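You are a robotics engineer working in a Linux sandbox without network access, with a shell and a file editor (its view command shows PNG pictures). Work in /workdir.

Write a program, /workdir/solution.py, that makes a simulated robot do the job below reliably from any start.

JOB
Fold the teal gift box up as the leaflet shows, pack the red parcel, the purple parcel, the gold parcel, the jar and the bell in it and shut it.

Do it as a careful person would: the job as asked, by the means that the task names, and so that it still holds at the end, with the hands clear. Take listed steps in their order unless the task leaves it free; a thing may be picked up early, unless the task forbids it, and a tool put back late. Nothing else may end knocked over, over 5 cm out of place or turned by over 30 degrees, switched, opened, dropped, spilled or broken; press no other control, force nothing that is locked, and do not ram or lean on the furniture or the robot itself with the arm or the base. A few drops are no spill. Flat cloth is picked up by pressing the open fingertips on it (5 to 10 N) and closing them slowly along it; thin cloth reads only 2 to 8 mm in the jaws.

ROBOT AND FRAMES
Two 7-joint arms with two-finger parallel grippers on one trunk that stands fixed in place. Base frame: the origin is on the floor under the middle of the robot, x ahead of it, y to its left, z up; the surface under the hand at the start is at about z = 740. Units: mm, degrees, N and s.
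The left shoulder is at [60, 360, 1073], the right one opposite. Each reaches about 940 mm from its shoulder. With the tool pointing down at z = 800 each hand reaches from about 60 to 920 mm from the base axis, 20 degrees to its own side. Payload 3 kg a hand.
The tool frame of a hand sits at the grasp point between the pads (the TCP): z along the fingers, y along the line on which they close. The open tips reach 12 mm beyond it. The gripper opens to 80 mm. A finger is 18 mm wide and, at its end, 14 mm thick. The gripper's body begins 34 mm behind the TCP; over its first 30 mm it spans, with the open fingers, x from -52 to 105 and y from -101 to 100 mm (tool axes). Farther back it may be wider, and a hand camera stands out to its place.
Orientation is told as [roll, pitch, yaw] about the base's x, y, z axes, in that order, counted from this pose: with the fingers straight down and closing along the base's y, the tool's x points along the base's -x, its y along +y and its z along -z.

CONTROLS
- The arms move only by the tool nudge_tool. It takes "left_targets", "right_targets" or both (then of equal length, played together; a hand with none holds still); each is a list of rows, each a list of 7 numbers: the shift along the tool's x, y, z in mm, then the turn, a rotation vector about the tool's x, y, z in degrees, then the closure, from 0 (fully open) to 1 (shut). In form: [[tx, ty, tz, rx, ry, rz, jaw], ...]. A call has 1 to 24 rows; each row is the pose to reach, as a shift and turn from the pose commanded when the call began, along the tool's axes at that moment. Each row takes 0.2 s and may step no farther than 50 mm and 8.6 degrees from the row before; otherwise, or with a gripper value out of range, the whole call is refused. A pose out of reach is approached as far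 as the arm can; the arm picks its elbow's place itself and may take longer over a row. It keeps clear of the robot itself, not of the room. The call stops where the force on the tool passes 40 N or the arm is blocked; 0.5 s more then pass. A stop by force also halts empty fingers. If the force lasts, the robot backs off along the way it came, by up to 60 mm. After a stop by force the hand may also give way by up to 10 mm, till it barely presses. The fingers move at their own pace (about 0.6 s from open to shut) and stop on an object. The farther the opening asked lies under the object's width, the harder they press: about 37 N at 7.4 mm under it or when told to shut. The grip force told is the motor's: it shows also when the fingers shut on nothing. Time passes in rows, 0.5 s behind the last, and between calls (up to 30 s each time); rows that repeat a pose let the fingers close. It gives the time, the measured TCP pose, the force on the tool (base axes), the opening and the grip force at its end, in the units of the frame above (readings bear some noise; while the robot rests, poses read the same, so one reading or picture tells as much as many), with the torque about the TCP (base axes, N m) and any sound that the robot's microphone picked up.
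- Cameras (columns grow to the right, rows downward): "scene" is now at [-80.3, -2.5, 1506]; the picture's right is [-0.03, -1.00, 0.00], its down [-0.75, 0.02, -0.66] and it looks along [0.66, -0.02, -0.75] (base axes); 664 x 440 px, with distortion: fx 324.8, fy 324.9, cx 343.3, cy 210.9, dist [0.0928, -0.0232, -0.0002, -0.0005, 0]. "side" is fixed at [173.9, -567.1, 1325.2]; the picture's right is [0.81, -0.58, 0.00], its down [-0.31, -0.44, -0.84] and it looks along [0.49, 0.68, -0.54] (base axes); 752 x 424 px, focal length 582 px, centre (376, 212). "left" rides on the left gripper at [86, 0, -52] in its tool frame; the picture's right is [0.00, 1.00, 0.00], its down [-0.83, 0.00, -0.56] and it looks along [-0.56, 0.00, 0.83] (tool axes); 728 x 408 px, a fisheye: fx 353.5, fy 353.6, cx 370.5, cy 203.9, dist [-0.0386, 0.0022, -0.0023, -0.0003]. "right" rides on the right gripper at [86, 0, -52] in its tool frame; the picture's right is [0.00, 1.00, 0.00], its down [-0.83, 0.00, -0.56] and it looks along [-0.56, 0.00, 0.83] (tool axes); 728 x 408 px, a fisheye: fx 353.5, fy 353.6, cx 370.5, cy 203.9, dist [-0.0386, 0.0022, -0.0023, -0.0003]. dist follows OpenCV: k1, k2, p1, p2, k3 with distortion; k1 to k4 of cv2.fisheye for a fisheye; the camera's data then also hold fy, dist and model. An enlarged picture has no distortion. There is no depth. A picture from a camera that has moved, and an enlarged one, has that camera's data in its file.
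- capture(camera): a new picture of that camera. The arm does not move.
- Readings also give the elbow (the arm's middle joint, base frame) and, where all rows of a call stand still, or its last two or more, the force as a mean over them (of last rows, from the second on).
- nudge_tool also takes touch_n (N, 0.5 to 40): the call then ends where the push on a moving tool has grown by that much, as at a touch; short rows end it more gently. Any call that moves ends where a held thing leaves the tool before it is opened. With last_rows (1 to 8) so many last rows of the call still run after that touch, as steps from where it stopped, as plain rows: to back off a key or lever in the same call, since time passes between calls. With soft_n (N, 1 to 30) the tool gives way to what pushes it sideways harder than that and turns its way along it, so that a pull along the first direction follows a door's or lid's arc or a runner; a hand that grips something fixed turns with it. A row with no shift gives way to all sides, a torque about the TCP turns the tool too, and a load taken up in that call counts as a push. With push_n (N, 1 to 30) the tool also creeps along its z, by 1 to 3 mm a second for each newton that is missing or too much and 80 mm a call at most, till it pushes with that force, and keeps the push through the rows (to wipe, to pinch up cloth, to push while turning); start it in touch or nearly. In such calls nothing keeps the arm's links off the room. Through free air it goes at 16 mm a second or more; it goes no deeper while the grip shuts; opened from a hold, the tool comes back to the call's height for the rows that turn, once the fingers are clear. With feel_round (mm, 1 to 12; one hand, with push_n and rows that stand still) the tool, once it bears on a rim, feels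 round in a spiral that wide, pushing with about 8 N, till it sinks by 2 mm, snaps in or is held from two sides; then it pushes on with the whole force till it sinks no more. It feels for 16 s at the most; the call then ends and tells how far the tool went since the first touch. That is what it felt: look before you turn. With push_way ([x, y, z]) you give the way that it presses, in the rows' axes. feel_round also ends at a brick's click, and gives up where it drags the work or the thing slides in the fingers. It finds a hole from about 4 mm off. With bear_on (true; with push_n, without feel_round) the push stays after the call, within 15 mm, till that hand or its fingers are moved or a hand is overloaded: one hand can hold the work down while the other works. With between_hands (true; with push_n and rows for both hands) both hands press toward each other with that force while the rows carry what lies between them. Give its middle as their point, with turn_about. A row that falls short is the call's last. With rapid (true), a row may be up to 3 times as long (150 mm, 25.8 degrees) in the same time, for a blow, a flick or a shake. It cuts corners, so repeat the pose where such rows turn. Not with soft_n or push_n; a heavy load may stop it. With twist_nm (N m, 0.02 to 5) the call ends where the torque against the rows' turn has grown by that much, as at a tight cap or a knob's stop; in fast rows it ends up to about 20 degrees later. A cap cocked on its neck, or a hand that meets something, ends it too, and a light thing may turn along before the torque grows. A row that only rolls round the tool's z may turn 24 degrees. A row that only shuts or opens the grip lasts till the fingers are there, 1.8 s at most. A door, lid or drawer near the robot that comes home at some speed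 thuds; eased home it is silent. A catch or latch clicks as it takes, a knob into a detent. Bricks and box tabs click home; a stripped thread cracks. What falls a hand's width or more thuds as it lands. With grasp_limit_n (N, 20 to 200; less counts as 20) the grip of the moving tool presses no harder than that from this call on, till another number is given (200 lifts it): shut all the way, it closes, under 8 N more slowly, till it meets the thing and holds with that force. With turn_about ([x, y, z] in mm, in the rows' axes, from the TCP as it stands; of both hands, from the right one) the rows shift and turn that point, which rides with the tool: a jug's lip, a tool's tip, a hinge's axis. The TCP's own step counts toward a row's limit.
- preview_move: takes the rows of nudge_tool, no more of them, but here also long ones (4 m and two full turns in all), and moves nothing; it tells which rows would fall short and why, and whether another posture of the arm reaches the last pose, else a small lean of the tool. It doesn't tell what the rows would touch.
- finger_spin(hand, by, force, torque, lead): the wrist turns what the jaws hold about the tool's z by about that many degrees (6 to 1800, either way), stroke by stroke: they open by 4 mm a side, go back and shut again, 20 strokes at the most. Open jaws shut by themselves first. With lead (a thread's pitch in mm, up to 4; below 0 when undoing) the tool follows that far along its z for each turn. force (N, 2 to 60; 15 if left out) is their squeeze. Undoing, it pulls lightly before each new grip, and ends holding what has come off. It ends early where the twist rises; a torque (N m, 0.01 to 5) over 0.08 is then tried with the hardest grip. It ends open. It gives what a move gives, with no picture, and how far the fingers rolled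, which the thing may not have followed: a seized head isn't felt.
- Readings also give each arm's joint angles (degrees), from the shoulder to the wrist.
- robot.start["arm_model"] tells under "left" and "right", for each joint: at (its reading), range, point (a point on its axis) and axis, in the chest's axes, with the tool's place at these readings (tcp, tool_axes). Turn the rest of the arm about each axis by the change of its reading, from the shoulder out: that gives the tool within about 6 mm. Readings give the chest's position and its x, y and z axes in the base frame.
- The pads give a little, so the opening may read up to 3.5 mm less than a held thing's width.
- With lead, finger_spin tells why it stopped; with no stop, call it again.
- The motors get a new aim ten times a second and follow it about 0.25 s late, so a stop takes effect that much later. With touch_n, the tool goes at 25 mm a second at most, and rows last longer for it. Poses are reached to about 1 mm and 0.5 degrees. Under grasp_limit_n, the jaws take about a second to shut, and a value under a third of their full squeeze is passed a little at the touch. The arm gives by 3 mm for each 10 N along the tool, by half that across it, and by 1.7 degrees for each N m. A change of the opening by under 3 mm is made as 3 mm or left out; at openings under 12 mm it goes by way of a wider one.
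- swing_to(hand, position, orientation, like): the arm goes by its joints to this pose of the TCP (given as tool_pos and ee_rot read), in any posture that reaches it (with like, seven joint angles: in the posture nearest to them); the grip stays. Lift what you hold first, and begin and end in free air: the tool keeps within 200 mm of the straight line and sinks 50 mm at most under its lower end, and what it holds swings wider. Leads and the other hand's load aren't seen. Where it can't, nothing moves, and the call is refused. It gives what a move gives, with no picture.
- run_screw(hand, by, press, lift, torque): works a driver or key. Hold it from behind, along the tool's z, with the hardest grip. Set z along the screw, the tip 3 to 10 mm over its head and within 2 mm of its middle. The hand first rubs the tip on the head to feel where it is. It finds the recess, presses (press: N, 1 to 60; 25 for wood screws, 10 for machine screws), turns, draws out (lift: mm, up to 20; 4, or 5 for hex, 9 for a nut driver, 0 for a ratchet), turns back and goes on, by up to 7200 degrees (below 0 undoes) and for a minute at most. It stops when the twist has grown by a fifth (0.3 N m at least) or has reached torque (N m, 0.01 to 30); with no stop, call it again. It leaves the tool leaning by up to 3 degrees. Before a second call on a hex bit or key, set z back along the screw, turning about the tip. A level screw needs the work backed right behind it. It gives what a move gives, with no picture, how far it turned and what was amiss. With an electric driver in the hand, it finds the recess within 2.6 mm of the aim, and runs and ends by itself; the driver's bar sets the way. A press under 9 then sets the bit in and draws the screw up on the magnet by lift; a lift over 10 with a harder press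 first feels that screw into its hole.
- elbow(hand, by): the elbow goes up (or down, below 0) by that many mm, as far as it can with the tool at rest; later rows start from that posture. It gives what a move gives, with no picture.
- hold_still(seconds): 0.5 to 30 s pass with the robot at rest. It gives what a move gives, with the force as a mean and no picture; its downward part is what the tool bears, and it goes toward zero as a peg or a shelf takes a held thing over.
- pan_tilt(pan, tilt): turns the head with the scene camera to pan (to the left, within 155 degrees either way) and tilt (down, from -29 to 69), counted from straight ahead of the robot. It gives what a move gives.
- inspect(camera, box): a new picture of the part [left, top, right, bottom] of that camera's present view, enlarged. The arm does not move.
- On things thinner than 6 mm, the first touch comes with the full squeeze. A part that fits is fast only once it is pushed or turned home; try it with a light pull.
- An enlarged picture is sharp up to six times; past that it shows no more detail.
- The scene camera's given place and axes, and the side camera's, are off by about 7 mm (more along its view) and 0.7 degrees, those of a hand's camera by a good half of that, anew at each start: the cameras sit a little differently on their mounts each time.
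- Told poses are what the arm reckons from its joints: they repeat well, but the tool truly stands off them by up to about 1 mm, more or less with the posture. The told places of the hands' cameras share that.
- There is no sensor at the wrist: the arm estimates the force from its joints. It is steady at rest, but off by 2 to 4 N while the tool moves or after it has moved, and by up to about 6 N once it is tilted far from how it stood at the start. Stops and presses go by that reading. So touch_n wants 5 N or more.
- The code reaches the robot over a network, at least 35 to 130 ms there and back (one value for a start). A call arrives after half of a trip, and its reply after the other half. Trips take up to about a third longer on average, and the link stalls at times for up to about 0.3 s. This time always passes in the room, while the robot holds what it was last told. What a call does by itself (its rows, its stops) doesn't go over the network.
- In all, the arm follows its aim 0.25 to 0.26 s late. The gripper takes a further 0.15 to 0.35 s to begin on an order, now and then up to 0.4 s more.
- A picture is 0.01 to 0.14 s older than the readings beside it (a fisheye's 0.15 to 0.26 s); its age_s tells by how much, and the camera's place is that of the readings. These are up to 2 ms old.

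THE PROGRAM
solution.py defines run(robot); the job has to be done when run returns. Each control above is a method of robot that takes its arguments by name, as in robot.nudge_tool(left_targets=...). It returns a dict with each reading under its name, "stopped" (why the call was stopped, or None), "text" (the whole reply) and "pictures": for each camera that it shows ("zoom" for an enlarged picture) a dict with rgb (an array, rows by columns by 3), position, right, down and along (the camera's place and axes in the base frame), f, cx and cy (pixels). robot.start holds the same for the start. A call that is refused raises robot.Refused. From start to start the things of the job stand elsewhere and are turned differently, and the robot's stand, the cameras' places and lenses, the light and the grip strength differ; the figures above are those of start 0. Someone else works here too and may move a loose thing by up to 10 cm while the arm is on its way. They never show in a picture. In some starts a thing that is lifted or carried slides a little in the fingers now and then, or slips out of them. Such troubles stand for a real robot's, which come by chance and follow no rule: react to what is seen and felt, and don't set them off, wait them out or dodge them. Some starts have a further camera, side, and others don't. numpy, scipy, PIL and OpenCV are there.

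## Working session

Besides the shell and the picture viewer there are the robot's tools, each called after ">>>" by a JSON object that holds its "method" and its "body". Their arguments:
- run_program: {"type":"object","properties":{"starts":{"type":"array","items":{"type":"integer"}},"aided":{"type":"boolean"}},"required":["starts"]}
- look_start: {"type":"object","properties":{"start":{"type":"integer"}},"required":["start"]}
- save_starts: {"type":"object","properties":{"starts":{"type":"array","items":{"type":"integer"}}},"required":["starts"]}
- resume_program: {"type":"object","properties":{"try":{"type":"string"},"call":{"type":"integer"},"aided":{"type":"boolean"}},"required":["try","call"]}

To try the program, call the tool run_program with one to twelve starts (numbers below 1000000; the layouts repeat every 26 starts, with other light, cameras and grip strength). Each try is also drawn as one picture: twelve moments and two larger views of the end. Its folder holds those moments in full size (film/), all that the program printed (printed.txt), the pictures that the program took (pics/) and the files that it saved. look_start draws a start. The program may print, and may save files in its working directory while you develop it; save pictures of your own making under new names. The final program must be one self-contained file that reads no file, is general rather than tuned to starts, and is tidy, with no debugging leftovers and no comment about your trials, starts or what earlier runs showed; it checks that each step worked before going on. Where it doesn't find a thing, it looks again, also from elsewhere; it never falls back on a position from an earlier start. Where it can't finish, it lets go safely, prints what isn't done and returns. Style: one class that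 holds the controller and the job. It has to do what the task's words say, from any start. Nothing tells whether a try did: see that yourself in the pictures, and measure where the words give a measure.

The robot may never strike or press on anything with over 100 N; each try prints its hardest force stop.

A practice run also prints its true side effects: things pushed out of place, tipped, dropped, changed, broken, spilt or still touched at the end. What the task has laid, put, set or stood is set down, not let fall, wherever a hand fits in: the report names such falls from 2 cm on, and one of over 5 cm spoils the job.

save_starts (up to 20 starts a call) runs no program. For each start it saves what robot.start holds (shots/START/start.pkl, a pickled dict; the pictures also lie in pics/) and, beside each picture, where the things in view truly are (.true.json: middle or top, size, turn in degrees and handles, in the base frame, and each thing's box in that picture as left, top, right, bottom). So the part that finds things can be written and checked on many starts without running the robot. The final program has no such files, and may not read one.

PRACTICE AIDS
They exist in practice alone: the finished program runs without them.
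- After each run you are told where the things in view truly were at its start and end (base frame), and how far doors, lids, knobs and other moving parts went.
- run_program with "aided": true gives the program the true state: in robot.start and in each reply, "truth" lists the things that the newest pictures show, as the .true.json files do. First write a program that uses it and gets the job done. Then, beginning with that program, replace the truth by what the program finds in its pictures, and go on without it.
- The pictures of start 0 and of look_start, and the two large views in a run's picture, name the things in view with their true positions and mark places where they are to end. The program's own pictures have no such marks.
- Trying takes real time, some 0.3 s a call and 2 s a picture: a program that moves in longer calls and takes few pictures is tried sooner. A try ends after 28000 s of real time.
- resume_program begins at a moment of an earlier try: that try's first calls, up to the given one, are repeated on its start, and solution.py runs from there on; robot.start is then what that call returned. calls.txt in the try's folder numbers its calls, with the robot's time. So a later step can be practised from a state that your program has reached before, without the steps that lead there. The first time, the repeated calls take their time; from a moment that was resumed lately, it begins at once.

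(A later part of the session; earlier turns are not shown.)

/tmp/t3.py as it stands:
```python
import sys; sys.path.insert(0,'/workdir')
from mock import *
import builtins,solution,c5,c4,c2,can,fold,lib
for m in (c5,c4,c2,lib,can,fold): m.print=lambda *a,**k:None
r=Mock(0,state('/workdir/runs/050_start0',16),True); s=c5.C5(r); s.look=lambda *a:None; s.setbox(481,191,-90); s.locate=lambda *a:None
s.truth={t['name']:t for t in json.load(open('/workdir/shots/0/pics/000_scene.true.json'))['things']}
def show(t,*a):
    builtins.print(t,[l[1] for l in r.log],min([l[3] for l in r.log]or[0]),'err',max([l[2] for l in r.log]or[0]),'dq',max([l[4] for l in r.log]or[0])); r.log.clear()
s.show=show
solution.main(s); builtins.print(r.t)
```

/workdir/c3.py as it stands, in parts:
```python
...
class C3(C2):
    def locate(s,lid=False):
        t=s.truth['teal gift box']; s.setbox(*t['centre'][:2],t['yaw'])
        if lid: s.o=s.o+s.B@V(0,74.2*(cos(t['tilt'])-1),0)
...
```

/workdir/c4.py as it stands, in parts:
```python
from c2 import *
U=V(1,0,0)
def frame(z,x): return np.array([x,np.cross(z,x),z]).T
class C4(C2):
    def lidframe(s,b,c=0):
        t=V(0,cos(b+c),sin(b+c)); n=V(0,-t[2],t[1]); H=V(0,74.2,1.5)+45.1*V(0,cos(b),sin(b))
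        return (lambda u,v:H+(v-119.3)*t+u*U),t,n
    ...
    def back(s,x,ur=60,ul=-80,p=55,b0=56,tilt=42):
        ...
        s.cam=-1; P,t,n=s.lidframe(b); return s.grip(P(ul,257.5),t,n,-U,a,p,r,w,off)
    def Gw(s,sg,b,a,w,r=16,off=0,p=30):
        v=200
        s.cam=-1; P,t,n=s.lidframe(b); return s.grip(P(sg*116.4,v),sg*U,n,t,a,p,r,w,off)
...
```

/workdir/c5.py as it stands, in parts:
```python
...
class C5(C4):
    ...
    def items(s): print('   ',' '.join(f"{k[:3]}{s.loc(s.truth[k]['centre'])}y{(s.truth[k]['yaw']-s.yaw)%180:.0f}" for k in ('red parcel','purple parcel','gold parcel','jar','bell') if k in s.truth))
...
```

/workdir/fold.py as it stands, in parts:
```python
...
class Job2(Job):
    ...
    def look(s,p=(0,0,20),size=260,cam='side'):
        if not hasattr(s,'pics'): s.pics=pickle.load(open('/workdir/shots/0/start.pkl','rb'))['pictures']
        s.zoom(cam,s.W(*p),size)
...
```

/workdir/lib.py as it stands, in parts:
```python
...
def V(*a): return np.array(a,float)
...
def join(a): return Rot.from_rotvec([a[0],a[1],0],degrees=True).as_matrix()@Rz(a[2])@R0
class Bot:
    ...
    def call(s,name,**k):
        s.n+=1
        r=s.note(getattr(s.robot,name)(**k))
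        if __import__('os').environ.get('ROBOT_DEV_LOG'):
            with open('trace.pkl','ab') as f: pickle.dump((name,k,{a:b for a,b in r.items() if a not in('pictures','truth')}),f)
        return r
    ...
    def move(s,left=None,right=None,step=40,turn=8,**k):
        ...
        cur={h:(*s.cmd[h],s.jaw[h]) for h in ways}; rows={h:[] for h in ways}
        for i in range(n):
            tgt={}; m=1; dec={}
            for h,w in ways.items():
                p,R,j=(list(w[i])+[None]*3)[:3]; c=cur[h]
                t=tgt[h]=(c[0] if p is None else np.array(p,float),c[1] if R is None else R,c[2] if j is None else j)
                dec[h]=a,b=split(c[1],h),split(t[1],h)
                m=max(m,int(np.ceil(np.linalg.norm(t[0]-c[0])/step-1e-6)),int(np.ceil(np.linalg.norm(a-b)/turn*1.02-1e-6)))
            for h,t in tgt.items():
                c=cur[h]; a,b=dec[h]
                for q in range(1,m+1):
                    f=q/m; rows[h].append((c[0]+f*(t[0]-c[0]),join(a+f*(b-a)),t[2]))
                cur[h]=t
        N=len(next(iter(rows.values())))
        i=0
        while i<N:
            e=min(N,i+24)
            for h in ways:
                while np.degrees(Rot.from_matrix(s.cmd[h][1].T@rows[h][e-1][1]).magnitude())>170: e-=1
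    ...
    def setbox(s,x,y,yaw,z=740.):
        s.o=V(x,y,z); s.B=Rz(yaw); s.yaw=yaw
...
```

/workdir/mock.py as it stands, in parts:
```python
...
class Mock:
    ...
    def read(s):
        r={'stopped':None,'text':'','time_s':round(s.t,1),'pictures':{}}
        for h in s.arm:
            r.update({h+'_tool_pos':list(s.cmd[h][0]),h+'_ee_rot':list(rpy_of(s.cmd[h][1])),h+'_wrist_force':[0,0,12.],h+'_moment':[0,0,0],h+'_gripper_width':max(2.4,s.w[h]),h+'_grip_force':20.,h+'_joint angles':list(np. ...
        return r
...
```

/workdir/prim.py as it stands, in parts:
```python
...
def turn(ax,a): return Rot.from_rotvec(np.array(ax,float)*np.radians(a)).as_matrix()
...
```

>>> {"method": "resume_program", "body": {"try": "050_start0", "call": 91, "aided": true}}

```text
start 0: the program crashed; ended at 328 s after 39 calls; force stops 0; side effects: wish box lid is still touched; wish box left dust is still touched; picture: runs/061_start0/film.png
truly, at the start (base frame, mm): teal gift box middle [568.0, 123.0, 741.0], turned 4.0 degrees; red parcel middle [501.0, -100.0, 757.0], turned 152.0 degrees; teal gift box inside top [568.0, 125.0, 743.0], turned 4.0 degrees; purple parcel middle [614.0, -102.0, 757.0], turned -93.0 degrees; gold parcel middle [708.0, -207.0, 757.0], turned -125.0 degrees; jar middle [551.0, -200.0, 756.0], turned 7.0 degrees; bell middle [725.0, -69.0, 757.0], turned 180.0 degrees; teal gift box right back ear middle [705.0, 229.0, 741.0], turned to 0.0 degrees (shut 90.0, open 0.0); red saddle middle [598.0, -345.0, 760.0], turned -5.0 degrees; teal gift box back wall middle [561.0, 220.0, 741.0], turned to -0.0 degrees (shut 90.0, open 0.0); teal gift box right lid wing middle [688.0, 323.0, 741.0], turned to 0.0 degrees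 (shut 90.0, open 0.0); teal gift box lid middle [555.0, 311.0, 741.0], turned to 0.0 degrees (shut 90.0, open 0.0); teal gift box right side middle [712.0, 133.0, 741.0], turned to 0.0 degrees (shut 90.0, open 0.0); wooden elephant middle [714.0, -452.0, 791.0], turned -86.0 degrees; red wheel with axle middle [598.0, -470.0, 768.0], turned -69.0 degrees; yellow seat middle [503.0, -345.0, 751.0], turned 3.0 degrees
truly, at the end (base frame, mm): teal gift box middle [458.0, 186.0, 742.0], turned -89.0 degrees; red parcel middle [500.0, -101.0, 757.0], turned 153.0 degrees; teal gift box inside top [460.0, 186.0, 743.0], turned -89.0 degrees; purple parcel middle [618.0, -100.0, 757.0], turned -97.0 degrees; gold parcel middle [708.0, -207.0, 757.0], turned -125.0 degrees; jar middle [551.0, -200.0, 756.0], turned 7.0 degrees; bell middle [725.0, -69.0, 757.0], turned 180.0 degrees; teal gift box left lid wing middle [600.0, 289.0, 836.0], turned to 172.0 degrees (shut 90.0, open 0.0); teal gift box right lid wing middle [593.0, 72.0, 844.0], turned to 90.7 degrees (shut 90.0, open 0.0); teal gift box lid middle [603.0, 189.0, 832.0], turned to 2.9 degrees (shut 90.0, open 0.0); teal gift box lid flap middle [628.0, 189.0, 897.0], turned to 93.0 degrees (shut 90.0, open 0.0); teal gift box left back ear middle [528.0, 284.0, 765.0], turned to 88.8 degrees (shut 90.0, open 0.0); teal gift box back wall middle [547.0, 188.0, 759.0], turned to 50.4 degrees (shut 90.0, open 0.0); teal gift box left side middle [456.0, 308.0, 765.0], turned to 89.0 degrees (shut 90.0, open 0.0); teal gift box right back ear middle [532.0, 91.0, 764.0], turned to 88.1 degrees (shut 90.0, open 0.0); teal gift box right side middle [461.0, 64.0, 764.0], turned to 89.0 degrees (shut 90.0, open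 0.0)
truly, parts that move: teal gift box right back ear turns from 90 (shut) to 0 (open) degrees: 0 at the start, 0 to 89.2 on the way, 88.1 at the end; teal gift box back wall turns from 90 (shut) to 0 (open) degrees: -0 at the start, -1.4 to 54.8 on the way, 50.4 at the end; teal gift box right lid wing turns from 90 (shut) to 0 (open) degrees: 0 at the start, -1 to 156.4 on the way, 90.7 at the end; teal gift box lid turns from 90 (shut) to 0 (open) degrees: 0 at the start, 0 to 13.1 on the way, 2.9 at the end; teal gift box right side turns from 90 (shut) to 0 (open) degrees: 0 at the start, 0 to 89.1 on the way, 89 at the end; teal gift box front wall turns from 90 (shut) to 0 (open) degrees: 89.4 at the start, 89.3 to 90 on the way, 89.3 at the end; teal gift box inner wall turns from 90 (shut) to 0 (open) degrees: 93 at the start, 93 to 94.1 on the way, 93.3 at the end; teal gift box wall top turns from 90 (shut) to 0 (open) degrees: 86.1 at the start, 85.8 to 86.6 on the way, 85.8 at the end
Traceback (most recent call last):
  File "solution.py", line 4, in run
    try: main(C5(robot))
         ~~~~^^^^^^^^^^^
  File "solution.py", line 7, in main
    s.locate(); s.lid()
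                ~~~~~^^
  File "/workdir/c5.py", line 66, in lid
    s.go('left',s.Gw(-1,45,0,0,-23,1.5),*s.unwing(-1,45)); s.show('rel'); s.locate()
    ~~~~^^^^^^^^^^^^^^^^^^^^^^^^^^^^^^^^^^^^^^^^^^^^^^^^^
  File "/workdir/lib.py", line 74, in go
    def go(s,h,*w,**k): return s.move(**{h:list(w)},**k)
                               ~~~~~~^^^^^^^^^^^^^^^^^^^
  File "/workdir/can.py", line 11, in move
    r=super().move(**k)
  File "/workdir/fold.py", line 6, in move
    r=super().move(**k)
  File "/workdir/lib.py", line 65, in move
    r=s.call('nudge_tool',**args,**k)
  File "/workdir/lib.py", line 28, in call
    r=s.note(getattr(s.robot,name)(**k))
             ~~~~~~~~~~~~~~~~~~~~~^^^^^
Refused: row 1 steps farther than a row can; nothing moved
```

```bash
cd /workdir; ./q 230 | sed 's/ j\[[^]]*\]//g' | grep -v 'parcel g\|down g\|^ red\|put:' | tail -n +10; ./m 1 '*' 3 620
```

```text
#11 back: l [-89.6 155.2 180.4] F[-0.3 1.9 0. ] w2.5 || LF=61.5 L=4.0 box[460, 191, 741] y-90.0 t0
#12 off: r [ 62.2 -70.6 92.5] F[-0.4 0.9 -2.3] w40.3 || WT=85.8 IW=93.3 box[458, 191, 742] y-90.0 t0
#14 pinched: r [143.5 141.8 114.6] F[ 0.1 2. -2.9] w2.5 || LF=62.5 L=3.2 BW=54.3 box[456, 191, 742] y-90.0 t1
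#15 over: l [-61.3 195.2 202.9] F[0.7 0.9 2.4] w37.5 || LF=59.5 box[457, 191, 742] y-90.0 t1
#16 90: l [-61.9 173.1 168.1] F[-0.8 0.9 8.1] w37.8 || RLW=-1.0 LF=101.1 L=6.0 BW=52.1 box[455, 191, 743] y-91.0 t1
#17 in: l [-61.8 154. 154.3] F[-0.7 0.1 5.7] w25.2 || RLW=-0.1 LF=137.4 L=6.9 BW=51.2 box[452, 189, 743] y-90.0 t1
#18 hem g37.5: l [-61.4 160.1 149.7] F[-1. -2. 7.1] w5.0 || LF=172.0 L=8.0 box[453, 188, 743] y-89.0 t1
#20 rel: l [-61.5 183.8 213.7] F[-0.5 -0.2 0.2] w41.7 | r [143.4 141.8 114.7] F[-1.1 3.5 -3.5] w2.5 || LF=102.1 L=4.2 BW=54.5 box[455, 189, 743] y-90.0 t0
#22 pinched: l [-142.7 151.2 108.4] F[ 1.6 -0.9 0.9] w2.5 || LLW=-0.1 L=5.5 BW=48.2 box[455, 189, 743] y-90.0 t1
#24 turned: l [-108.4 131. 123.2] F[-2.6 -0.8 1.4] w2.5 || LLW=107.2 LF=93.1 BW=49.1 box[456, 188, 743] y-89.0 t1
#26 over: l [-166.2 151.8 108. ] F[-0.1 0.6 -0.3] w37.5 || RLW=1.0 LLW=58.9 L=2.9 BW=50.4 box[455, 188, 742] y-89.0 t1
#27 90: l [-126.6 151.6 108.7] F[-6.9 -1.6 0.6] w37.8 || LLW=102.7 box[457, 186, 742] y-90.0 t0
#28 in: l [-104.7 143.4 114.8] F[-3.8 -2.1 1.7] w24.9 || LLW=140.5 RLW=-0.1 box[458, 188, 743] y-90.0 t1
#29 hem g36.6: l [-103.5 149.6 109.5] F[-2.5 -2.6 1.3] w5.3 || LLW=172.0 box[457, 188, 743] y-90.0 t1
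#31 turned: r [109.6 131.9 122.2] F[ 4.7 -0.5 -2.6] w2.5 || RLW=108.0 box[457, 189, 742] y-90.0 t0
#33 over: r [167.6 151.4 109.4] F[-1.2 2.3 -2.6] w37.5 || RLW=59.3 L=3.8 BW=49.5 box[458, 186, 742] y-89.0 t0
#34 90: r [126.7 151.3 108.4] F[ 3.4 3.1 -0.1] w37.8 || RLW=105.7 L=5.2 BW=47.8 box[459, 185, 743] y-88.0 t1
#35 in: r [106.4 144.5 114. ] F[ 4.3 3.6 -2.5] w25.2 || RLW=139.4 L=2.5 RBE=88.3 BW=51.1 box[458, 189, 742] y-89.0 t0
#36 hem g3.2: r [106.2 148.4 110.9] F[ 1.8 3.7 -2.7] w14.6 || RLW=156.3 box[458, 189, 742] y-89.0 t0
#38 rel: l [-103.8 150.5 109.1] F[-0.1 0. 1.7] w5.3 | r [196.9 137.6 168.3] F[-0.8 2.2 -3.3] w40.3 || RLW=90.7 BW=50.4 box[459, 186, 742] y-89.0 t0
Refused: row 1 steps farther than a row can; nothing moved
/workdir/runs/061_start0 1
```

```bash
cd /workdir; python3 - <<'E'
s=open('/workdir/lib.py').read()
s=s.replace("""            for h,t in tgt.items():
                c=cur[h]; a,b=dec[h]
""","""            while any(np.degrees(Rot.from_matrix(join(a+q/m*(b-a)).T@join(a+(q+1)/m*(b-a))).magnitude())>8.45 for a,b in dec.values() for q in range(m)): m+=1
            for h,t in tgt.items():
                c=cur[h]; a,b=dec[h]
""")
open('/workdir/lib.py','w').write(s)
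s=open('/workdir/c4.py').read()
s=s.replace("def Gw(s,sg,b,a,w,r=16,off=0,p=30):\n        v=200","def Gw(s,sg,b,a,w,r=17,off=0,p=30):\n        v=200-PIN*(r==17)*(w in(0,70)); p-=6")
s=s.replace("U=V(1,0,0)","U=V(1,0,0); PIN=0")
open('/workdir/c4.py','w').write(s)
E
python3 /tmp/t3.py | awk '{printf "%s; ", $0}' | cut -c 560-1500; rm -f trace.pkl log.txt
```

```text
7] (25, 'rj2') err 0 dq 8; turned [142, 118] (14, 'lj6') err 0 dq 15; over [125, 507] (0, 'lj2') err 651 dq 34; 90 [427] (0, 'lj2') err 628 dq 2; in [382] (0, 'lj2') err 587 dq 1; hem g20.0 [383] (0, 'lj2') err 561 dq 1; turned [245, 213] (21, 'rj6') err 0 dq 15; over [219, 409] (21, 'rj6') err 0 dq 17; 90 [375] (32, 'rj2') err 0 dq 2; in [357] (32, 'rj2') err 0 dq 1; hem g20.0 [357] (32, 'rj2') err 0 dq 1; rel [357] (33, 'rj2') err 0 dq 3; rel [442] (0, 'lj2') err 732 dq 8; red parcel g20.0 [473, 437, 457] (0, 'lj2') err 1025 dq 10; red parcel g20.0 [441] (39, 'rj4') err 0 dq 5; down g20.0 [205, 230] (36, 'rj4') err 0 dq 10; put [218] (35, 'rj4') err 0 dq 11; purple parcel g20.0 [400, 534] (37, 'rj4') err 0 dq 8; purple parcel g20.0 [522] (56, 'rj2') err 0 dq 4; down g20.0 [240, 264] (36, 'rj4') err 0 dq 8; put [250] (35, 'rj4') err 0 dq 8; gold parcel g20.0 [418, 590] (38, 'rj4') err 0 dq 10; gold parcel g20.0 [590] (51, 'rj2
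```

>>> {"method": "resume_program", "body": {"try": "050_start0", "call": 91, "aided": true}}

```text
start 0: the program ran to its end; ended at 449 s after 99 calls; force stops 0; side effects: wish box lid is still touched; picture: runs/062_start0/film.png
truly, at the start (base frame, mm): teal gift box middle [568.0, 123.0, 741.0], turned 4.0 degrees; red parcel middle [501.0, -100.0, 757.0], turned 152.0 degrees; teal gift box inside top [568.0, 125.0, 743.0], turned 4.0 degrees; purple parcel middle [614.0, -102.0, 757.0], turned -93.0 degrees; gold parcel middle [708.0, -207.0, 757.0], turned -125.0 degrees; jar middle [551.0, -200.0, 756.0], turned 7.0 degrees; bell middle [725.0, -69.0, 757.0], turned 180.0 degrees; teal gift box right back ear middle [705.0, 229.0, 741.0], turned to 0.0 degrees (shut 90.0, open 0.0); red saddle middle [598.0, -345.0, 760.0], turned -5.0 degrees; teal gift box back wall middle [561.0, 220.0, 741.0], turned to -0.0 degrees (shut 90.0, open 0.0); teal gift box right lid wing middle [688.0, 323.0, 741.0], turned to 0.0 degrees (shut 90.0, open 0.0); teal gift box lid middle [555.0, 311.0, 741.0], turned to 0.0 degrees (shut 90.0, open 0.0); teal gift box right side middle [712.0, 133.0, 741.0], turned to 0.0 degrees (shut 90.0, open 0.0); wooden elephant middle [714.0, -452.0, 791.0], turned -86.0 degrees; red wheel with axle middle [598.0, -470.0, 768.0], turned -69.0 degrees; yellow seat middle [503.0, -345.0, 751.0], turned 3.0 degrees
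truly, at the end (base frame, mm): teal gift box middle [515.0, 191.0, 741.0], turned -88.0 degrees; red parcel middle [521.0, 269.0, 760.0], turned -178.0 degrees; teal gift box inside top [517.0, 192.0, 743.0], turned -88.0 degrees; purple parcel middle [521.0, 219.0, 760.0], turned -178.0 degrees; gold parcel middle [526.0, 119.0, 760.0], turned -178.0 degrees; jar middle [497.0, 169.0, 759.0], turned 10.0 degrees; bell middle [547.0, 171.0, 760.0], turned -178.0 degrees; teal gift box lid flap middle [460.0, 189.0, 813.0], turned to 101.4 degrees (shut 90.0, open 0.0); teal gift box wall top middle [444.0, 189.0, 787.0], turned to 84.8 degrees (shut 90.0, open 0.0); teal gift box inner wall middle [448.0, 189.0, 765.0], turned to 94.3 degrees (shut 90.0, open 0.0); teal gift box front wall middle [441.0, 188.0, 764.0], turned to 89.4 degrees (shut 90.0, open 0.0); teal gift box lid middle [527.0, 192.0, 809.0], turned to 75.9 degrees (shut 90.0, open 0.0); teal gift box left front ear middle [440.0, 282.0, 764.0], turned to 89.6 degrees (shut 90.0, open 0.0); teal gift box left lid wing middle [515.0, 305.0, 794.0], turned to 103.4 degrees (shut 90.0, open 0.0); teal gift box right front ear middle [448.0, 95.0, 764.0], turned to 89.6 degrees (shut 90.0, open 0.0); teal gift box left side middle [510.0, 313.0, 764.0], turned to 89.2 degrees (shut 90.0, open 0.0)
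truly, parts that move: teal gift box right back ear turns from 90 (shut) to 0 (open) degrees: 0 at the start, 0 to 89.2 on the way, 88.9 at the end; teal gift box back wall turns from 90 (shut) to 0 (open) degrees: -0 at the start, -1.4 to 90.6 on the way, 90.6 at the end; teal gift box right lid wing turns from 90 (shut) to 0 (open) degrees: 0 at the start, -1.2 to 157.6 on the way, 92 at the end; teal gift box lid turns from 90 (shut) to 0 (open) degrees: 0 at the start, 0 to 90.9 on the way, 75.9 at the end; teal gift box right side turns from 90 (shut) to 0 (open) degrees: 0 at the start, 0 to 89.1 on the way, 89 at the end; teal gift box front wall turns from 90 (shut) to 0 (open) degrees: 89.4 at the start, 89.3 to 90.2 on the way, 89.4 at the end; teal gift box inner wall turns from 90 (shut) to 0 (open) degrees: 93 at the start, 93 to 95 on the way, 94.3 at the end; teal gift box wall top turns from 90 (shut) to 0 (open) degrees: 86.1 at the start, 84.8 to 86.6 on the way, 84.8 at the end
```

```bash
cd /workdir; ./q 230 | sed 's/ j\[[^]]*\]//g' | grep -v 'parcel g\|down g\|^ red\|put:' | tail -n +16; ./m 1 '*' 3 620
```

```text
#18 hem g37.5: l [-61.5 160. 149.9] F[-0.9 -2.7 6.5] w5.0 || LF=172.0 L=7.9 box[453, 187, 743] y-89.0 t1
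#20 rel: l [-61.9 183.9 213.7] F[0.3 2.2 0.3] w41.7 | r [144.9 141. 113.9] F[-0.6 3.9 -3.9] w2.5 || RLW=0.7 LF=102.1 L=4.0 BW=54.1 box[454, 187, 743] y-89.0 t1
#22 pinched: l [-143.6 151.1 107.3] F[ 1.8 0.2 -0.5] w2.5 || RLW=-0.4 LLW=0.1 BW=49.5 box[457, 189, 743] y-90.0 t1
#24 turned: l [-108. 129. 123.4] F[-0.2 2. -0.6] w2.5 || LLW=107.2 BW=50.3 box[456, 188, 743] y-90.0 t1
#27 over: l [-167.3 150.5 107.3] F[0. 0.2 0. ] w37.5 || RLW=0.6 LLW=58.9 L=2.6 box[456, 188, 743] y-89.0 t1
#28 90: l [-127.1 151.1 107.5] F[-8. -0.5 1.2] w37.8 || LLW=98.1 box[457, 185, 742] y-89.0 t1
#29 in: l [-105.4 142.9 113. ] F[-4.4 -1. 0.7] w24.9 || LLW=138.2 RLW=-0.3 box[458, 187, 743] y-90.0 t1
#30 hem g37.4: l [-104.7 149.4 108.3] F[-5. -1.7 2.7] w5.0 || LLW=172.0 box[458, 187, 743] y-90.0 t0
#32 turned: r [110. 130.2 122.2] F[ 7.4 0.1 -2.1] w2.5 || RLW=108.3 box[457, 189, 742] y-90.0 t0
#35 over: r [168.5 150.3 107.5] F[ 0.2 0.6 -1.7] w37.5 || RLW=59.7 L=3.6 BW=49.5 box[459, 185, 743] y-88.0 t1
#36 90: r [127. 150.6 107.6] F[ 3.1 3.2 -3. ] w37.8 || RLW=107.5 L=4.9 BW=48.0 box[459, 184, 743] y-88.0 t1
#37 in: r [107.4 144.4 113. ] F[ 4.9 4.8 -2.5] w25.2 || RLW=140.0 L=2.4 RBE=88.4 BW=50.4 box[458, 188, 742] y-89.0 t1
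 stopped: stopped in row 3 (right hand): the held thing left the tool
#38 hem g3.8: r [106.9 147.4 110. ] F[-1.6 1.7 -0.9] w14.0 || RLW=157.6 box[458, 188, 742] y-90.0 t1
#40 rel: l [-105.6 149.3 108.5] F[-0.4 1.5 0.4] w4.8 | r [198. 136.8 168. ] F[-0.7 0.6 -4.4] w39.8 || RLW=92.0 box[459, 187, 742] y-89.0 t0
#41 rel: l [-198.3 155.4 156.6] F[ 1.6 -0.1 0.6] w39.8 | r [197.6 136.9 167.8] F[ 0.9 1.1 -3.6] w39.8 || LLW=103.6 L=0.2 BW=40.3 box[452, 191, 741] y-87.0 t0
#59 pushed g10.5: r [35.4 6.2 37.6] F[ 2. -0.6 -2. ] w48.2 || box[452, 191, 741] y-87.0 t0
#64 jar g14.1: r [395.8 77.7 29.6] F[-0.6 0.2 -2.3] w39.8 || box[452, 191, 741] y-87.0 t0
#65 jar g14.6: r [396.2 77.4 98.7] F[ 1.2 1. -2.8] w39.8 || box[452, 191, 741] y-87.0 t0
#70 bell g26.0: r [274.6 258.5 38.9] F[-0.6 -0.3 -0.9] w10.4 || box[452, 191, 741] y-87.0 t0
#71 bell g25.8: r [274.5 258.2 107.7] F[ 2.4 0.1 -1.8] w10.4 || box[452, 191, 741] y-87.0 t0
#77 hold: r [ 99.6 -70.3 41.7] F[-0.3 1.4 -1.3] w9.2 || IW=94.9 box[452, 191, 741] y-87.0 t0
#79 86: l [-15. 47.1 185.5] F[-0.6 1.5 1.1] w79.8 | r [100.3 -70.7 41.7] F[-0.2 1.3 -0.4] w9.2 || L=6.0 box[524, 191, 742] y-90.0 t0
#80 108: l [-16. -3.7 176. ] F[-2.1 2.2 0.6] w80.1 | r [100.2 -71. 41.7] F[ 0.3 0.3 -0.7] w9.2 || L=16.8 RLW=95.5 box[524, 191, 742] y-90.0 t0
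#82 open: l [-16. -3.6 176. ] F[-1.9 1.5 1.2] w80.1 | r [100.2 -70.4 42. ] F[ 0.7 2.3 -1.3] w20.2 || WT=84.8 RLW=94.3 box[523, 191, 741] y-89.0 t0
#83 off: r [ 329.9 -110.9 199.9] F[-0.6 0.4 -2.4] w30.2 || L=14.7 RLW=92.0 BW=90.6 LBE=90.1 box[519, 191, 741] y-89.0 t0
#84 120: l [-16.1 -26.7 166.3] F[-0.1 1.3 2.2] w79.8 || L=25.6 box[516, 191, 741] y-88.0 t0
#85 135: l [-16.5 -52.4 147.2] F[0. 3.1 0.4] w79.8 || L=40.9 box[515, 191, 741] y-88.0 t0
#86 150: l [-15.9 -72.1 122.8] F[0.8 2.1 4.4] w79.8 || L=56.5 box[515, 191, 741] y-88.0 t0
#87 160: l [-16.5 -81.3 103.3] F[-1.3 2. 1.9] w79.8 || L=67.5 box[515, 191, 741] y-88.0 t0
#89 166: l [-16.3 -85.8 91.3] F[-0.4 -0.2 2.2] w79.8 || L=74.1 LFE=89.6 box[515, 191, 741] y-88.0 t0
#90 172: l [-16.4 -87.9 78.3] F[-0.2 1.7 0.7] w79.8 || L=80.9 box[515, 191, 741] y-88.0 t0
#92 178: l [-16.7 -89.7 66.2] F[-1.1 1.8 1.9] w79.8 || L=87.3 box[515, 191, 741] y-88.0 t0
#93 181: l [-16. -89.9 60.2] F[-1. 0.4 1.3] w79.5 || L=90.5 box[515, 191, 741] y-88.0 t0
#96 rel: l [-16.8 -90. 73.1] F[0.6 1.3 0.6] w79.8 || L=84.9 box[515, 191, 741] y-88.0 t0
#98 rel: l [-16.2 -89.5 101.7] F[ 0.5 0.8 -0.3] w79.8 || L=76.0 box[515, 191, 741] y-88.0 t0
/workdir/runs/062_start0 8
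```

```bash
cd /workdir
grep -n "" runs/060_start0/calls.txt | sed -n 165,171p
cat > solution.py <<'E'
import sys,os; sys.path.insert(0,'/workdir'); os.environ['ROBOT_DEV_LOG']='1'
from c5 import *
def run(robot):
    try: main(C5(robot))
    except Abort: pass
def main(s,b0=38,ul=-10,ur=92):
        s.locate()
        RR=s.T(180,-42); RL=s.T(0,-12); sy=np.sign(RL[1,1]); ax=-RR[:,2]
        wall=lambda back,w:s.at(V(ur,-70.6,33)+UP*back,RR,w,(0,0,12))
        s.go('right',wall(70,22),wall(25,22),wall(0,22),wall(0,0),wall(0,0),grasp_limit_n=200); s.show('hold',['right'])
        s.setbox(525,s.o[1],-90); s.go('right',wall(0,0),step=10)
        def push(th,out=0,b=90,r=122):
            b=min(th,b); P,t,n=s.lidframe(b,th-b)
            p=P(ul,259)-n*1.5+V(0,out,-13) if th<90 else P(ul,119.3+r)-n*(1.5+out)
            return s.at(p,RL,80,(0,sy*40,12))
        s.go('left',up(push(b0,18),90),push(b0,18),push(b0,5),*[push(a) for a in np.linspace(b0,86,8)]); s.show('86')
        s.go('left',*[push(a) for a in np.linspace(92,108,4)]); s.show('108')
        s.go('right',wall(0,20),wall(0,20),wall(0,20)); s.show('open')
        s.go('right',s.at((ur+25,-70.6,62),RR,20,(0,0,12)),s.at((220,-110,110),RR,20),s.at((330,-110,200),s.T(150,0),30),s.at((260,150,120),s.T(150,-20),30)); s.show('off',['right'])
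        s.go('left',*[push(a) for a in (114,120,128,135,142,150,156)]); s.show('156',['left']); s.locate()
        RL=turn(U,-20)@s.T(0,-12)
        s.go('left',push(156,0,90,115),turn=5); s.show('tilt',['left'])
        for a,b,r in ((157,88,90),(158,86,70),(159,82,50),(160,78,40),(163,76,38),(167,76,38),(171,76,38),(175,78,38)):
            s.go('left',push(a,0,b,r),step=8); s.show(f'{a}',['left'])
            if s.F('left')[2]>22: return
        s.look((0,0,40),160)
        for a,b,r in ((176,86,55),(177,90,80),(178,90,115),(180,90,125),(182,90,125),(184,90,125)):
            s.go('left',push(a,0,b,r),step=8); s.show(f'{a}',['left'])
            if s.F('left')[2]>18: break
        s.call('hold_still',seconds=3)
        s.go('left',up(push(180),6),up(push(180),12)); s.show('rel',['left'])
        s.go('left',up(push(180),25),up(push(180),40),step=4); s.show('rel',['left']); s.look((0,0,40),160)
E
```

```text
165:165 415.8 s nudge_tool
166:166 419.0 s nudge_tool
167:167 419.1 s capture
168:168 421.6 s nudge_tool
169:169 425.6 s nudge_tool
170:170 427.8 s nudge_tool
171:171 432.1 s nudge_tool
```

>>> {"method": "resume_program", "body": {"try": "060_start0", "call": 168, "aided": true}}

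```text
start 0: the program ran to its end; ended at 464 s after 27 calls; force stops 0; side effects: wish box lid is still touched; picture: runs/063_start0/film.png
truly, at the start (base frame, mm): teal gift box middle [568.0, 123.0, 741.0], turned 4.0 degrees; red parcel middle [501.0, -100.0, 757.0], turned 152.0 degrees; teal gift box inside top [568.0, 125.0, 743.0], turned 4.0 degrees; purple parcel middle [614.0, -102.0, 757.0], turned -93.0 degrees; gold parcel middle [708.0, -207.0, 757.0], turned -125.0 degrees; jar middle [551.0, -200.0, 756.0], turned 7.0 degrees; bell middle [725.0, -69.0, 757.0], turned 180.0 degrees; teal gift box right back ear middle [705.0, 229.0, 741.0], turned to 0.0 degrees (shut 90.0, open 0.0); red saddle middle [598.0, -345.0, 760.0], turned -5.0 degrees; teal gift box back wall middle [561.0, 220.0, 741.0], turned to -0.0 degrees (shut 90.0, open 0.0); teal gift box right lid wing middle [688.0, 323.0, 741.0], turned to 0.0 degrees (shut 90.0, open 0.0); teal gift box lid middle [555.0, 311.0, 741.0], turned to 0.0 degrees (shut 90.0, open 0.0); teal gift box right side middle [712.0, 133.0, 741.0], turned to 0.0 degrees (shut 90.0, open 0.0); wooden elephant middle [714.0, -452.0, 791.0], turned -86.0 degrees; red wheel with axle middle [598.0, -470.0, 768.0], turned -69.0 degrees; yellow seat middle [503.0, -345.0, 751.0], turned 3.0 degrees
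truly, at the end (base frame, mm): teal gift box middle [428.0, 192.0, 741.0], turned -86.0 degrees; red parcel middle [429.0, 270.0, 760.0], turned -176.0 degrees; teal gift box inside top [429.0, 192.0, 743.0], turned -86.0 degrees; purple parcel middle [432.0, 220.0, 760.0], turned -176.0 degrees; gold parcel middle [441.0, 120.0, 760.0], turned -176.0 degrees; jar middle [409.0, 168.0, 759.0], turned 12.0 degrees; teal gift box lid middle [446.0, 193.0, 819.0], turned to 67.9 degrees (shut 90.0, open 0.0); teal gift box lid flap middle [378.0, 188.0, 836.0], turned to 91.8 degrees (shut 90.0, open 0.0); teal gift box wall top middle [357.0, 186.0, 787.0], turned to 84.8 degrees (shut 90.0, open 0.0); teal gift box left lid wing middle [427.0, 308.0, 806.0], turned to 93.0 degrees (shut 90.0, open 0.0); teal gift box inner wall middle [361.0, 186.0, 765.0], turned to 94.2 degrees (shut 90.0, open 0.0); teal gift box back wall middle [504.0, 198.0, 764.0], turned to 83.3 degrees (shut 90.0, open 0.0); teal gift box front wall middle [354.0, 186.0, 764.0], turned to 89.4 degrees (shut 90.0, open 0.0); teal gift box right lid wing middle [445.0, 79.0, 806.0], turned to 102.2 degrees (shut 90.0, open 0.0); teal gift box left back ear middle [491.0, 293.0, 764.0], turned to 89.1 degrees (shut 90.0, open 0.0); teal gift box left side middle [418.0, 313.0, 764.0], turned to 89.6 degrees (shut 90.0, open 0.0)
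truly, parts that move: teal gift box right back ear turns from 90 (shut) to 0 (open) degrees: 0 at the start, 0 to 90.1 on the way, 90.1 at the end; teal gift box back wall turns from 90 (shut) to 0 (open) degrees: -0 at the start, -0 to 90.7 on the way, 83.3 at the end; teal gift box right lid wing turns from 90 (shut) to 0 (open) degrees: 0 at the start, 0 to 103.6 on the way, 102.2 at the end; teal gift box lid turns from 90 (shut) to 0 (open) degrees: 0 at the start, 0 to 93.4 on the way, 67.9 at the end; teal gift box right side turns from 90 (shut) to 0 (open) degrees: 0 at the start, 0 to 89 on the way, 89 at the end; teal gift box left lid wing turns from 90 (shut) to 0 (open) degrees: 94.1 at the start, 93 to 94.1 on the way, 93 at the end; teal gift box lid flap turns from 90 (shut) to 0 (open) degrees: 91 at the start, 89.8 to 92.1 on the way, 91.8 at the end; teal gift box wall top turns from 90 (shut) to 0 (open) degrees: 85.8 at the start, 84.8 to 85.8 on the way, 84.8 at the end
```

```bash
cd /workdir; ./q 230 | sed 's/ j\[[^]]*\]//g'; ./m 1 '*' 2 750
```

```text
19:01:56
== 063_start0
#1 hold: r [101.1 -70.7 41.3] F[-1.3 3.7 -0.9] w9.2 || RS=89.0 WT=85.6 IW=95.0 FW=89.5 RBE=88.5 LLW=94.1 BW=39.9 LF=91.0 RLW=103.5 box[454, 199, 741] y-95.0 t0
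#3 86: l [-13. 48.5 183.7] F[-2.4 1.7 -0.5] w80.1 | r [101. -71.3 41.2] F[-1.9 2.1 -0.7] w9.2 || LF=91.9 L=5.9 box[524, 199, 742] y-90.0 t0
#4 108: l [-12.5 -2.2 174.7] F[-1.3 1.7 1.1] w80.1 | r [101.1 -71.6 41.4] F[-1.9 0.9 -0.2] w9.2 || L=16.1 RBE=90.1 box[523, 199, 741] y-89.0 t0
#5 open: l [-12.5 -2. 174.8] F[-0.4 1.6 0.3] w80.1 | r [100.4 -70.9 41.5] F[-0.5 2.3 -0.7] w20.2 || WT=84.8 IW=94.2 box[523, 200, 741] y-89.0 t0
#6 off: r [260.3 150.2 121.2] F[ 0.4 -0.2 -1.5] w30.2 || L=10.7 BW=90.5 LBE=90.0 box[512, 197, 741] y-87.0 t0
#7 156: l [-13. -77.1 109. ] F[-0.9 1.3 2. ] w80.1 || L=63.3 LS=89.0 box[512, 197, 741] y-87.0 t0
#8 tilt: l [-13.2 -63.6 119.1] F[-0.8 1.2 0.1] w80.1 || L=66.2 box[512, 197, 741] y-87.0 t0
#9 157: l [-12.7 -40.4 108.1] F[-0.5 0. 1.5] w79.8 || L=67.2 box[512, 197, 741] y-87.0 t0
#10 158: l [-12.6 -20.9 98.8] F[-0. -0.1 2.7] w79.8 || L=69.5 BW=89.7 box[513, 197, 741] y-87.0 t0
#11 159: l [-12.5 0.4 90.6] F[ 0.4 -1.1 3.5] w79.5 || L=75.9 BW=85.1 LBE=89.2 box[514, 197, 741] y-87.0 t0
#12 160: l [-12.6 12.5 86.8] F[ 0.4 -2.1 6. ] w79.5 || L=77.0 box[516, 198, 741] y-88.0 t0
#13 163: l [-12.1 14.9 84.8] F[-0. -4.2 7.6] w79.2 || L=78.2 box[517, 198, 741] y-88.0 t0
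#14 167: l [-12.7 15.1 82.1] F[ 0.2 -4.6 9.3] w79.0 || L=82.4 BW=86.0 LLW=93.1 box[518, 199, 741] y-88.0 t0
#15 171: l [-12.6 14. 79.2] F[-1.6 -3.1 8.3] w79.2 || L=88.9 BW=86.8 box[518, 199, 741] y-88.0 t0
#16 175: l [-12.5 13.5 77.7] F[-0.3 0.8 9.1] w79.5 || L=92.2 box[518, 199, 741] y-88.0 t0
#18 176: l [-12.9 -9.8 78. ] F[2.5 0.7 6. ] w80.1 || L=89.8 BW=90.7 LBE=94.0 box[498, 197, 741] y-88.0 t0
#19 177: l [-13.5 -37.7 78.4] F[-0.8 2.2 7.1] w80.1 || box[471, 196, 741] y-87.0 t0
#20 178: l [-13. -72.5 77.8] F[-0.5 1.7 4.1] w80.1 || box[437, 193, 741] y-86.0 t0
#21 180: l [-12.5 -81.5 75.8] F[-0.5 3.3 8.9] w80.1 || L=91.5 box[428, 192, 741] y-86.0 t0
#22 182: l [-12.6 -81.6 73.6] F[ 0. 2.6 16. ] w79.5 || box[428, 192, 741] y-86.0 t0
#23 184: l [-12.6 -80.4 72.3] F[-0. -0.7 25. ] w78.7 || L=93.2 LF=90.0 BW=89.5 LBE=92.1 box[428, 192, 741] y-86.0 t0
#25 rel: l [-12.8 -80.8 84.6] F[-0.1 2.9 1.7] w80.1 || L=81.3 LF=92.1 BW=86.7 LBE=89.3 box[428, 192, 741] y-86.0 t0
#26 rel: l [-12.8 -81.6 112.2] F[0.1 0.6 0.8] w80.1 || L=68.0 BW=83.3 RLW=102.2 box[428, 192, 741] y-86.0 t0
/workdir/runs/063_start0 2
```

View /workdir/view/m.png

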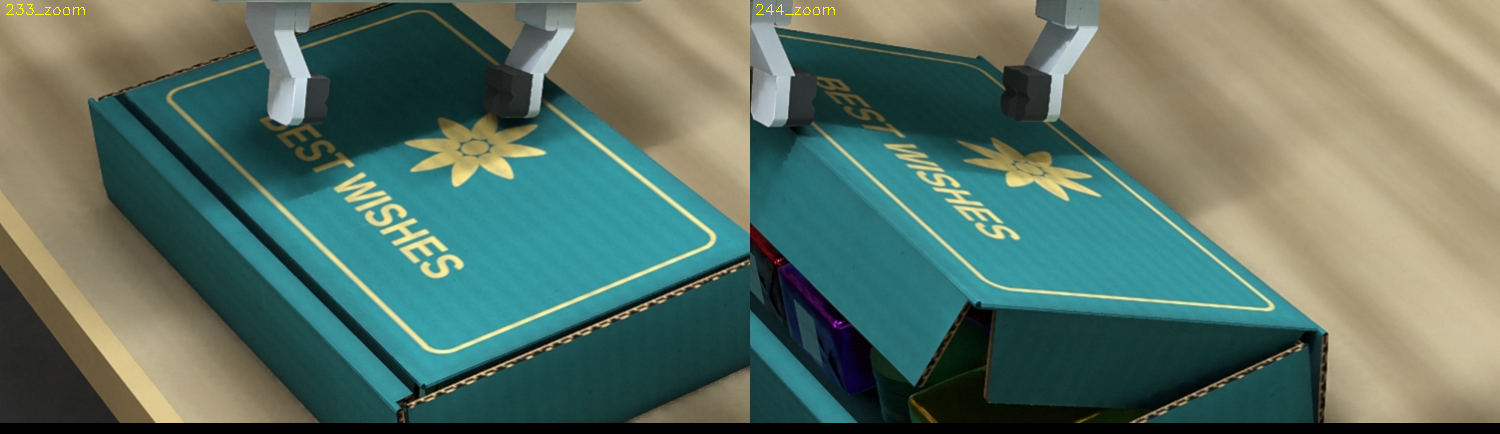

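```bash
cd /workdir
cat tools/ortho.py | head -40; ls view
```

```text
import sys; sys.path.insert(0,'/workdir')
from lib import *
import glob
def ortho(pic,o,yaw,ur,vr,sc,z=743):
    us=np.arange(ur[1],ur[0],-1/sc); vs=np.arange(vr[1],vr[0],-1/sc)
    U,Vv=np.meshgrid(us,vs,indexing='ij')
    P=np.stack([U,Vv,0*U],-1)@Rz(yaw).T+V(o[0],o[1],z)
    px=project(pic,P).astype(np.float32)
    return cv2.remap(pic['rgb'],px[...,0],px[...,1],cv2.INTER_LINEAR)
def grid(im,ur,vr,sc,st=20):
    im=im.copy()
    for u in range(int(np.ceil(ur[0]/st))*st,ur[1],st):
        y=int((ur[1]-u)*sc); cv2.line(im,(0,y),(12,y),(255,255,0),1); cv2.putText(im,str(u),(14,y+4),0,.4,(255,255,0),1)
    for v in range(int(np.ceil(vr[0]/st))*st,vr[1],st):
        x=int((vr[1]-v)*sc); cv2.line(im,(x,0),(x,12),(255,255,0),1); cv2.putText(im,str(v),(x-10,24),0,.4,(255,255,0),1)
    return im
all.png
all2.png
fing.png
leaf1.png
leaf2.png
m.png
m1.png
ortho.png
scenes_a.png
scenes_b.png
scenes_c.png
```

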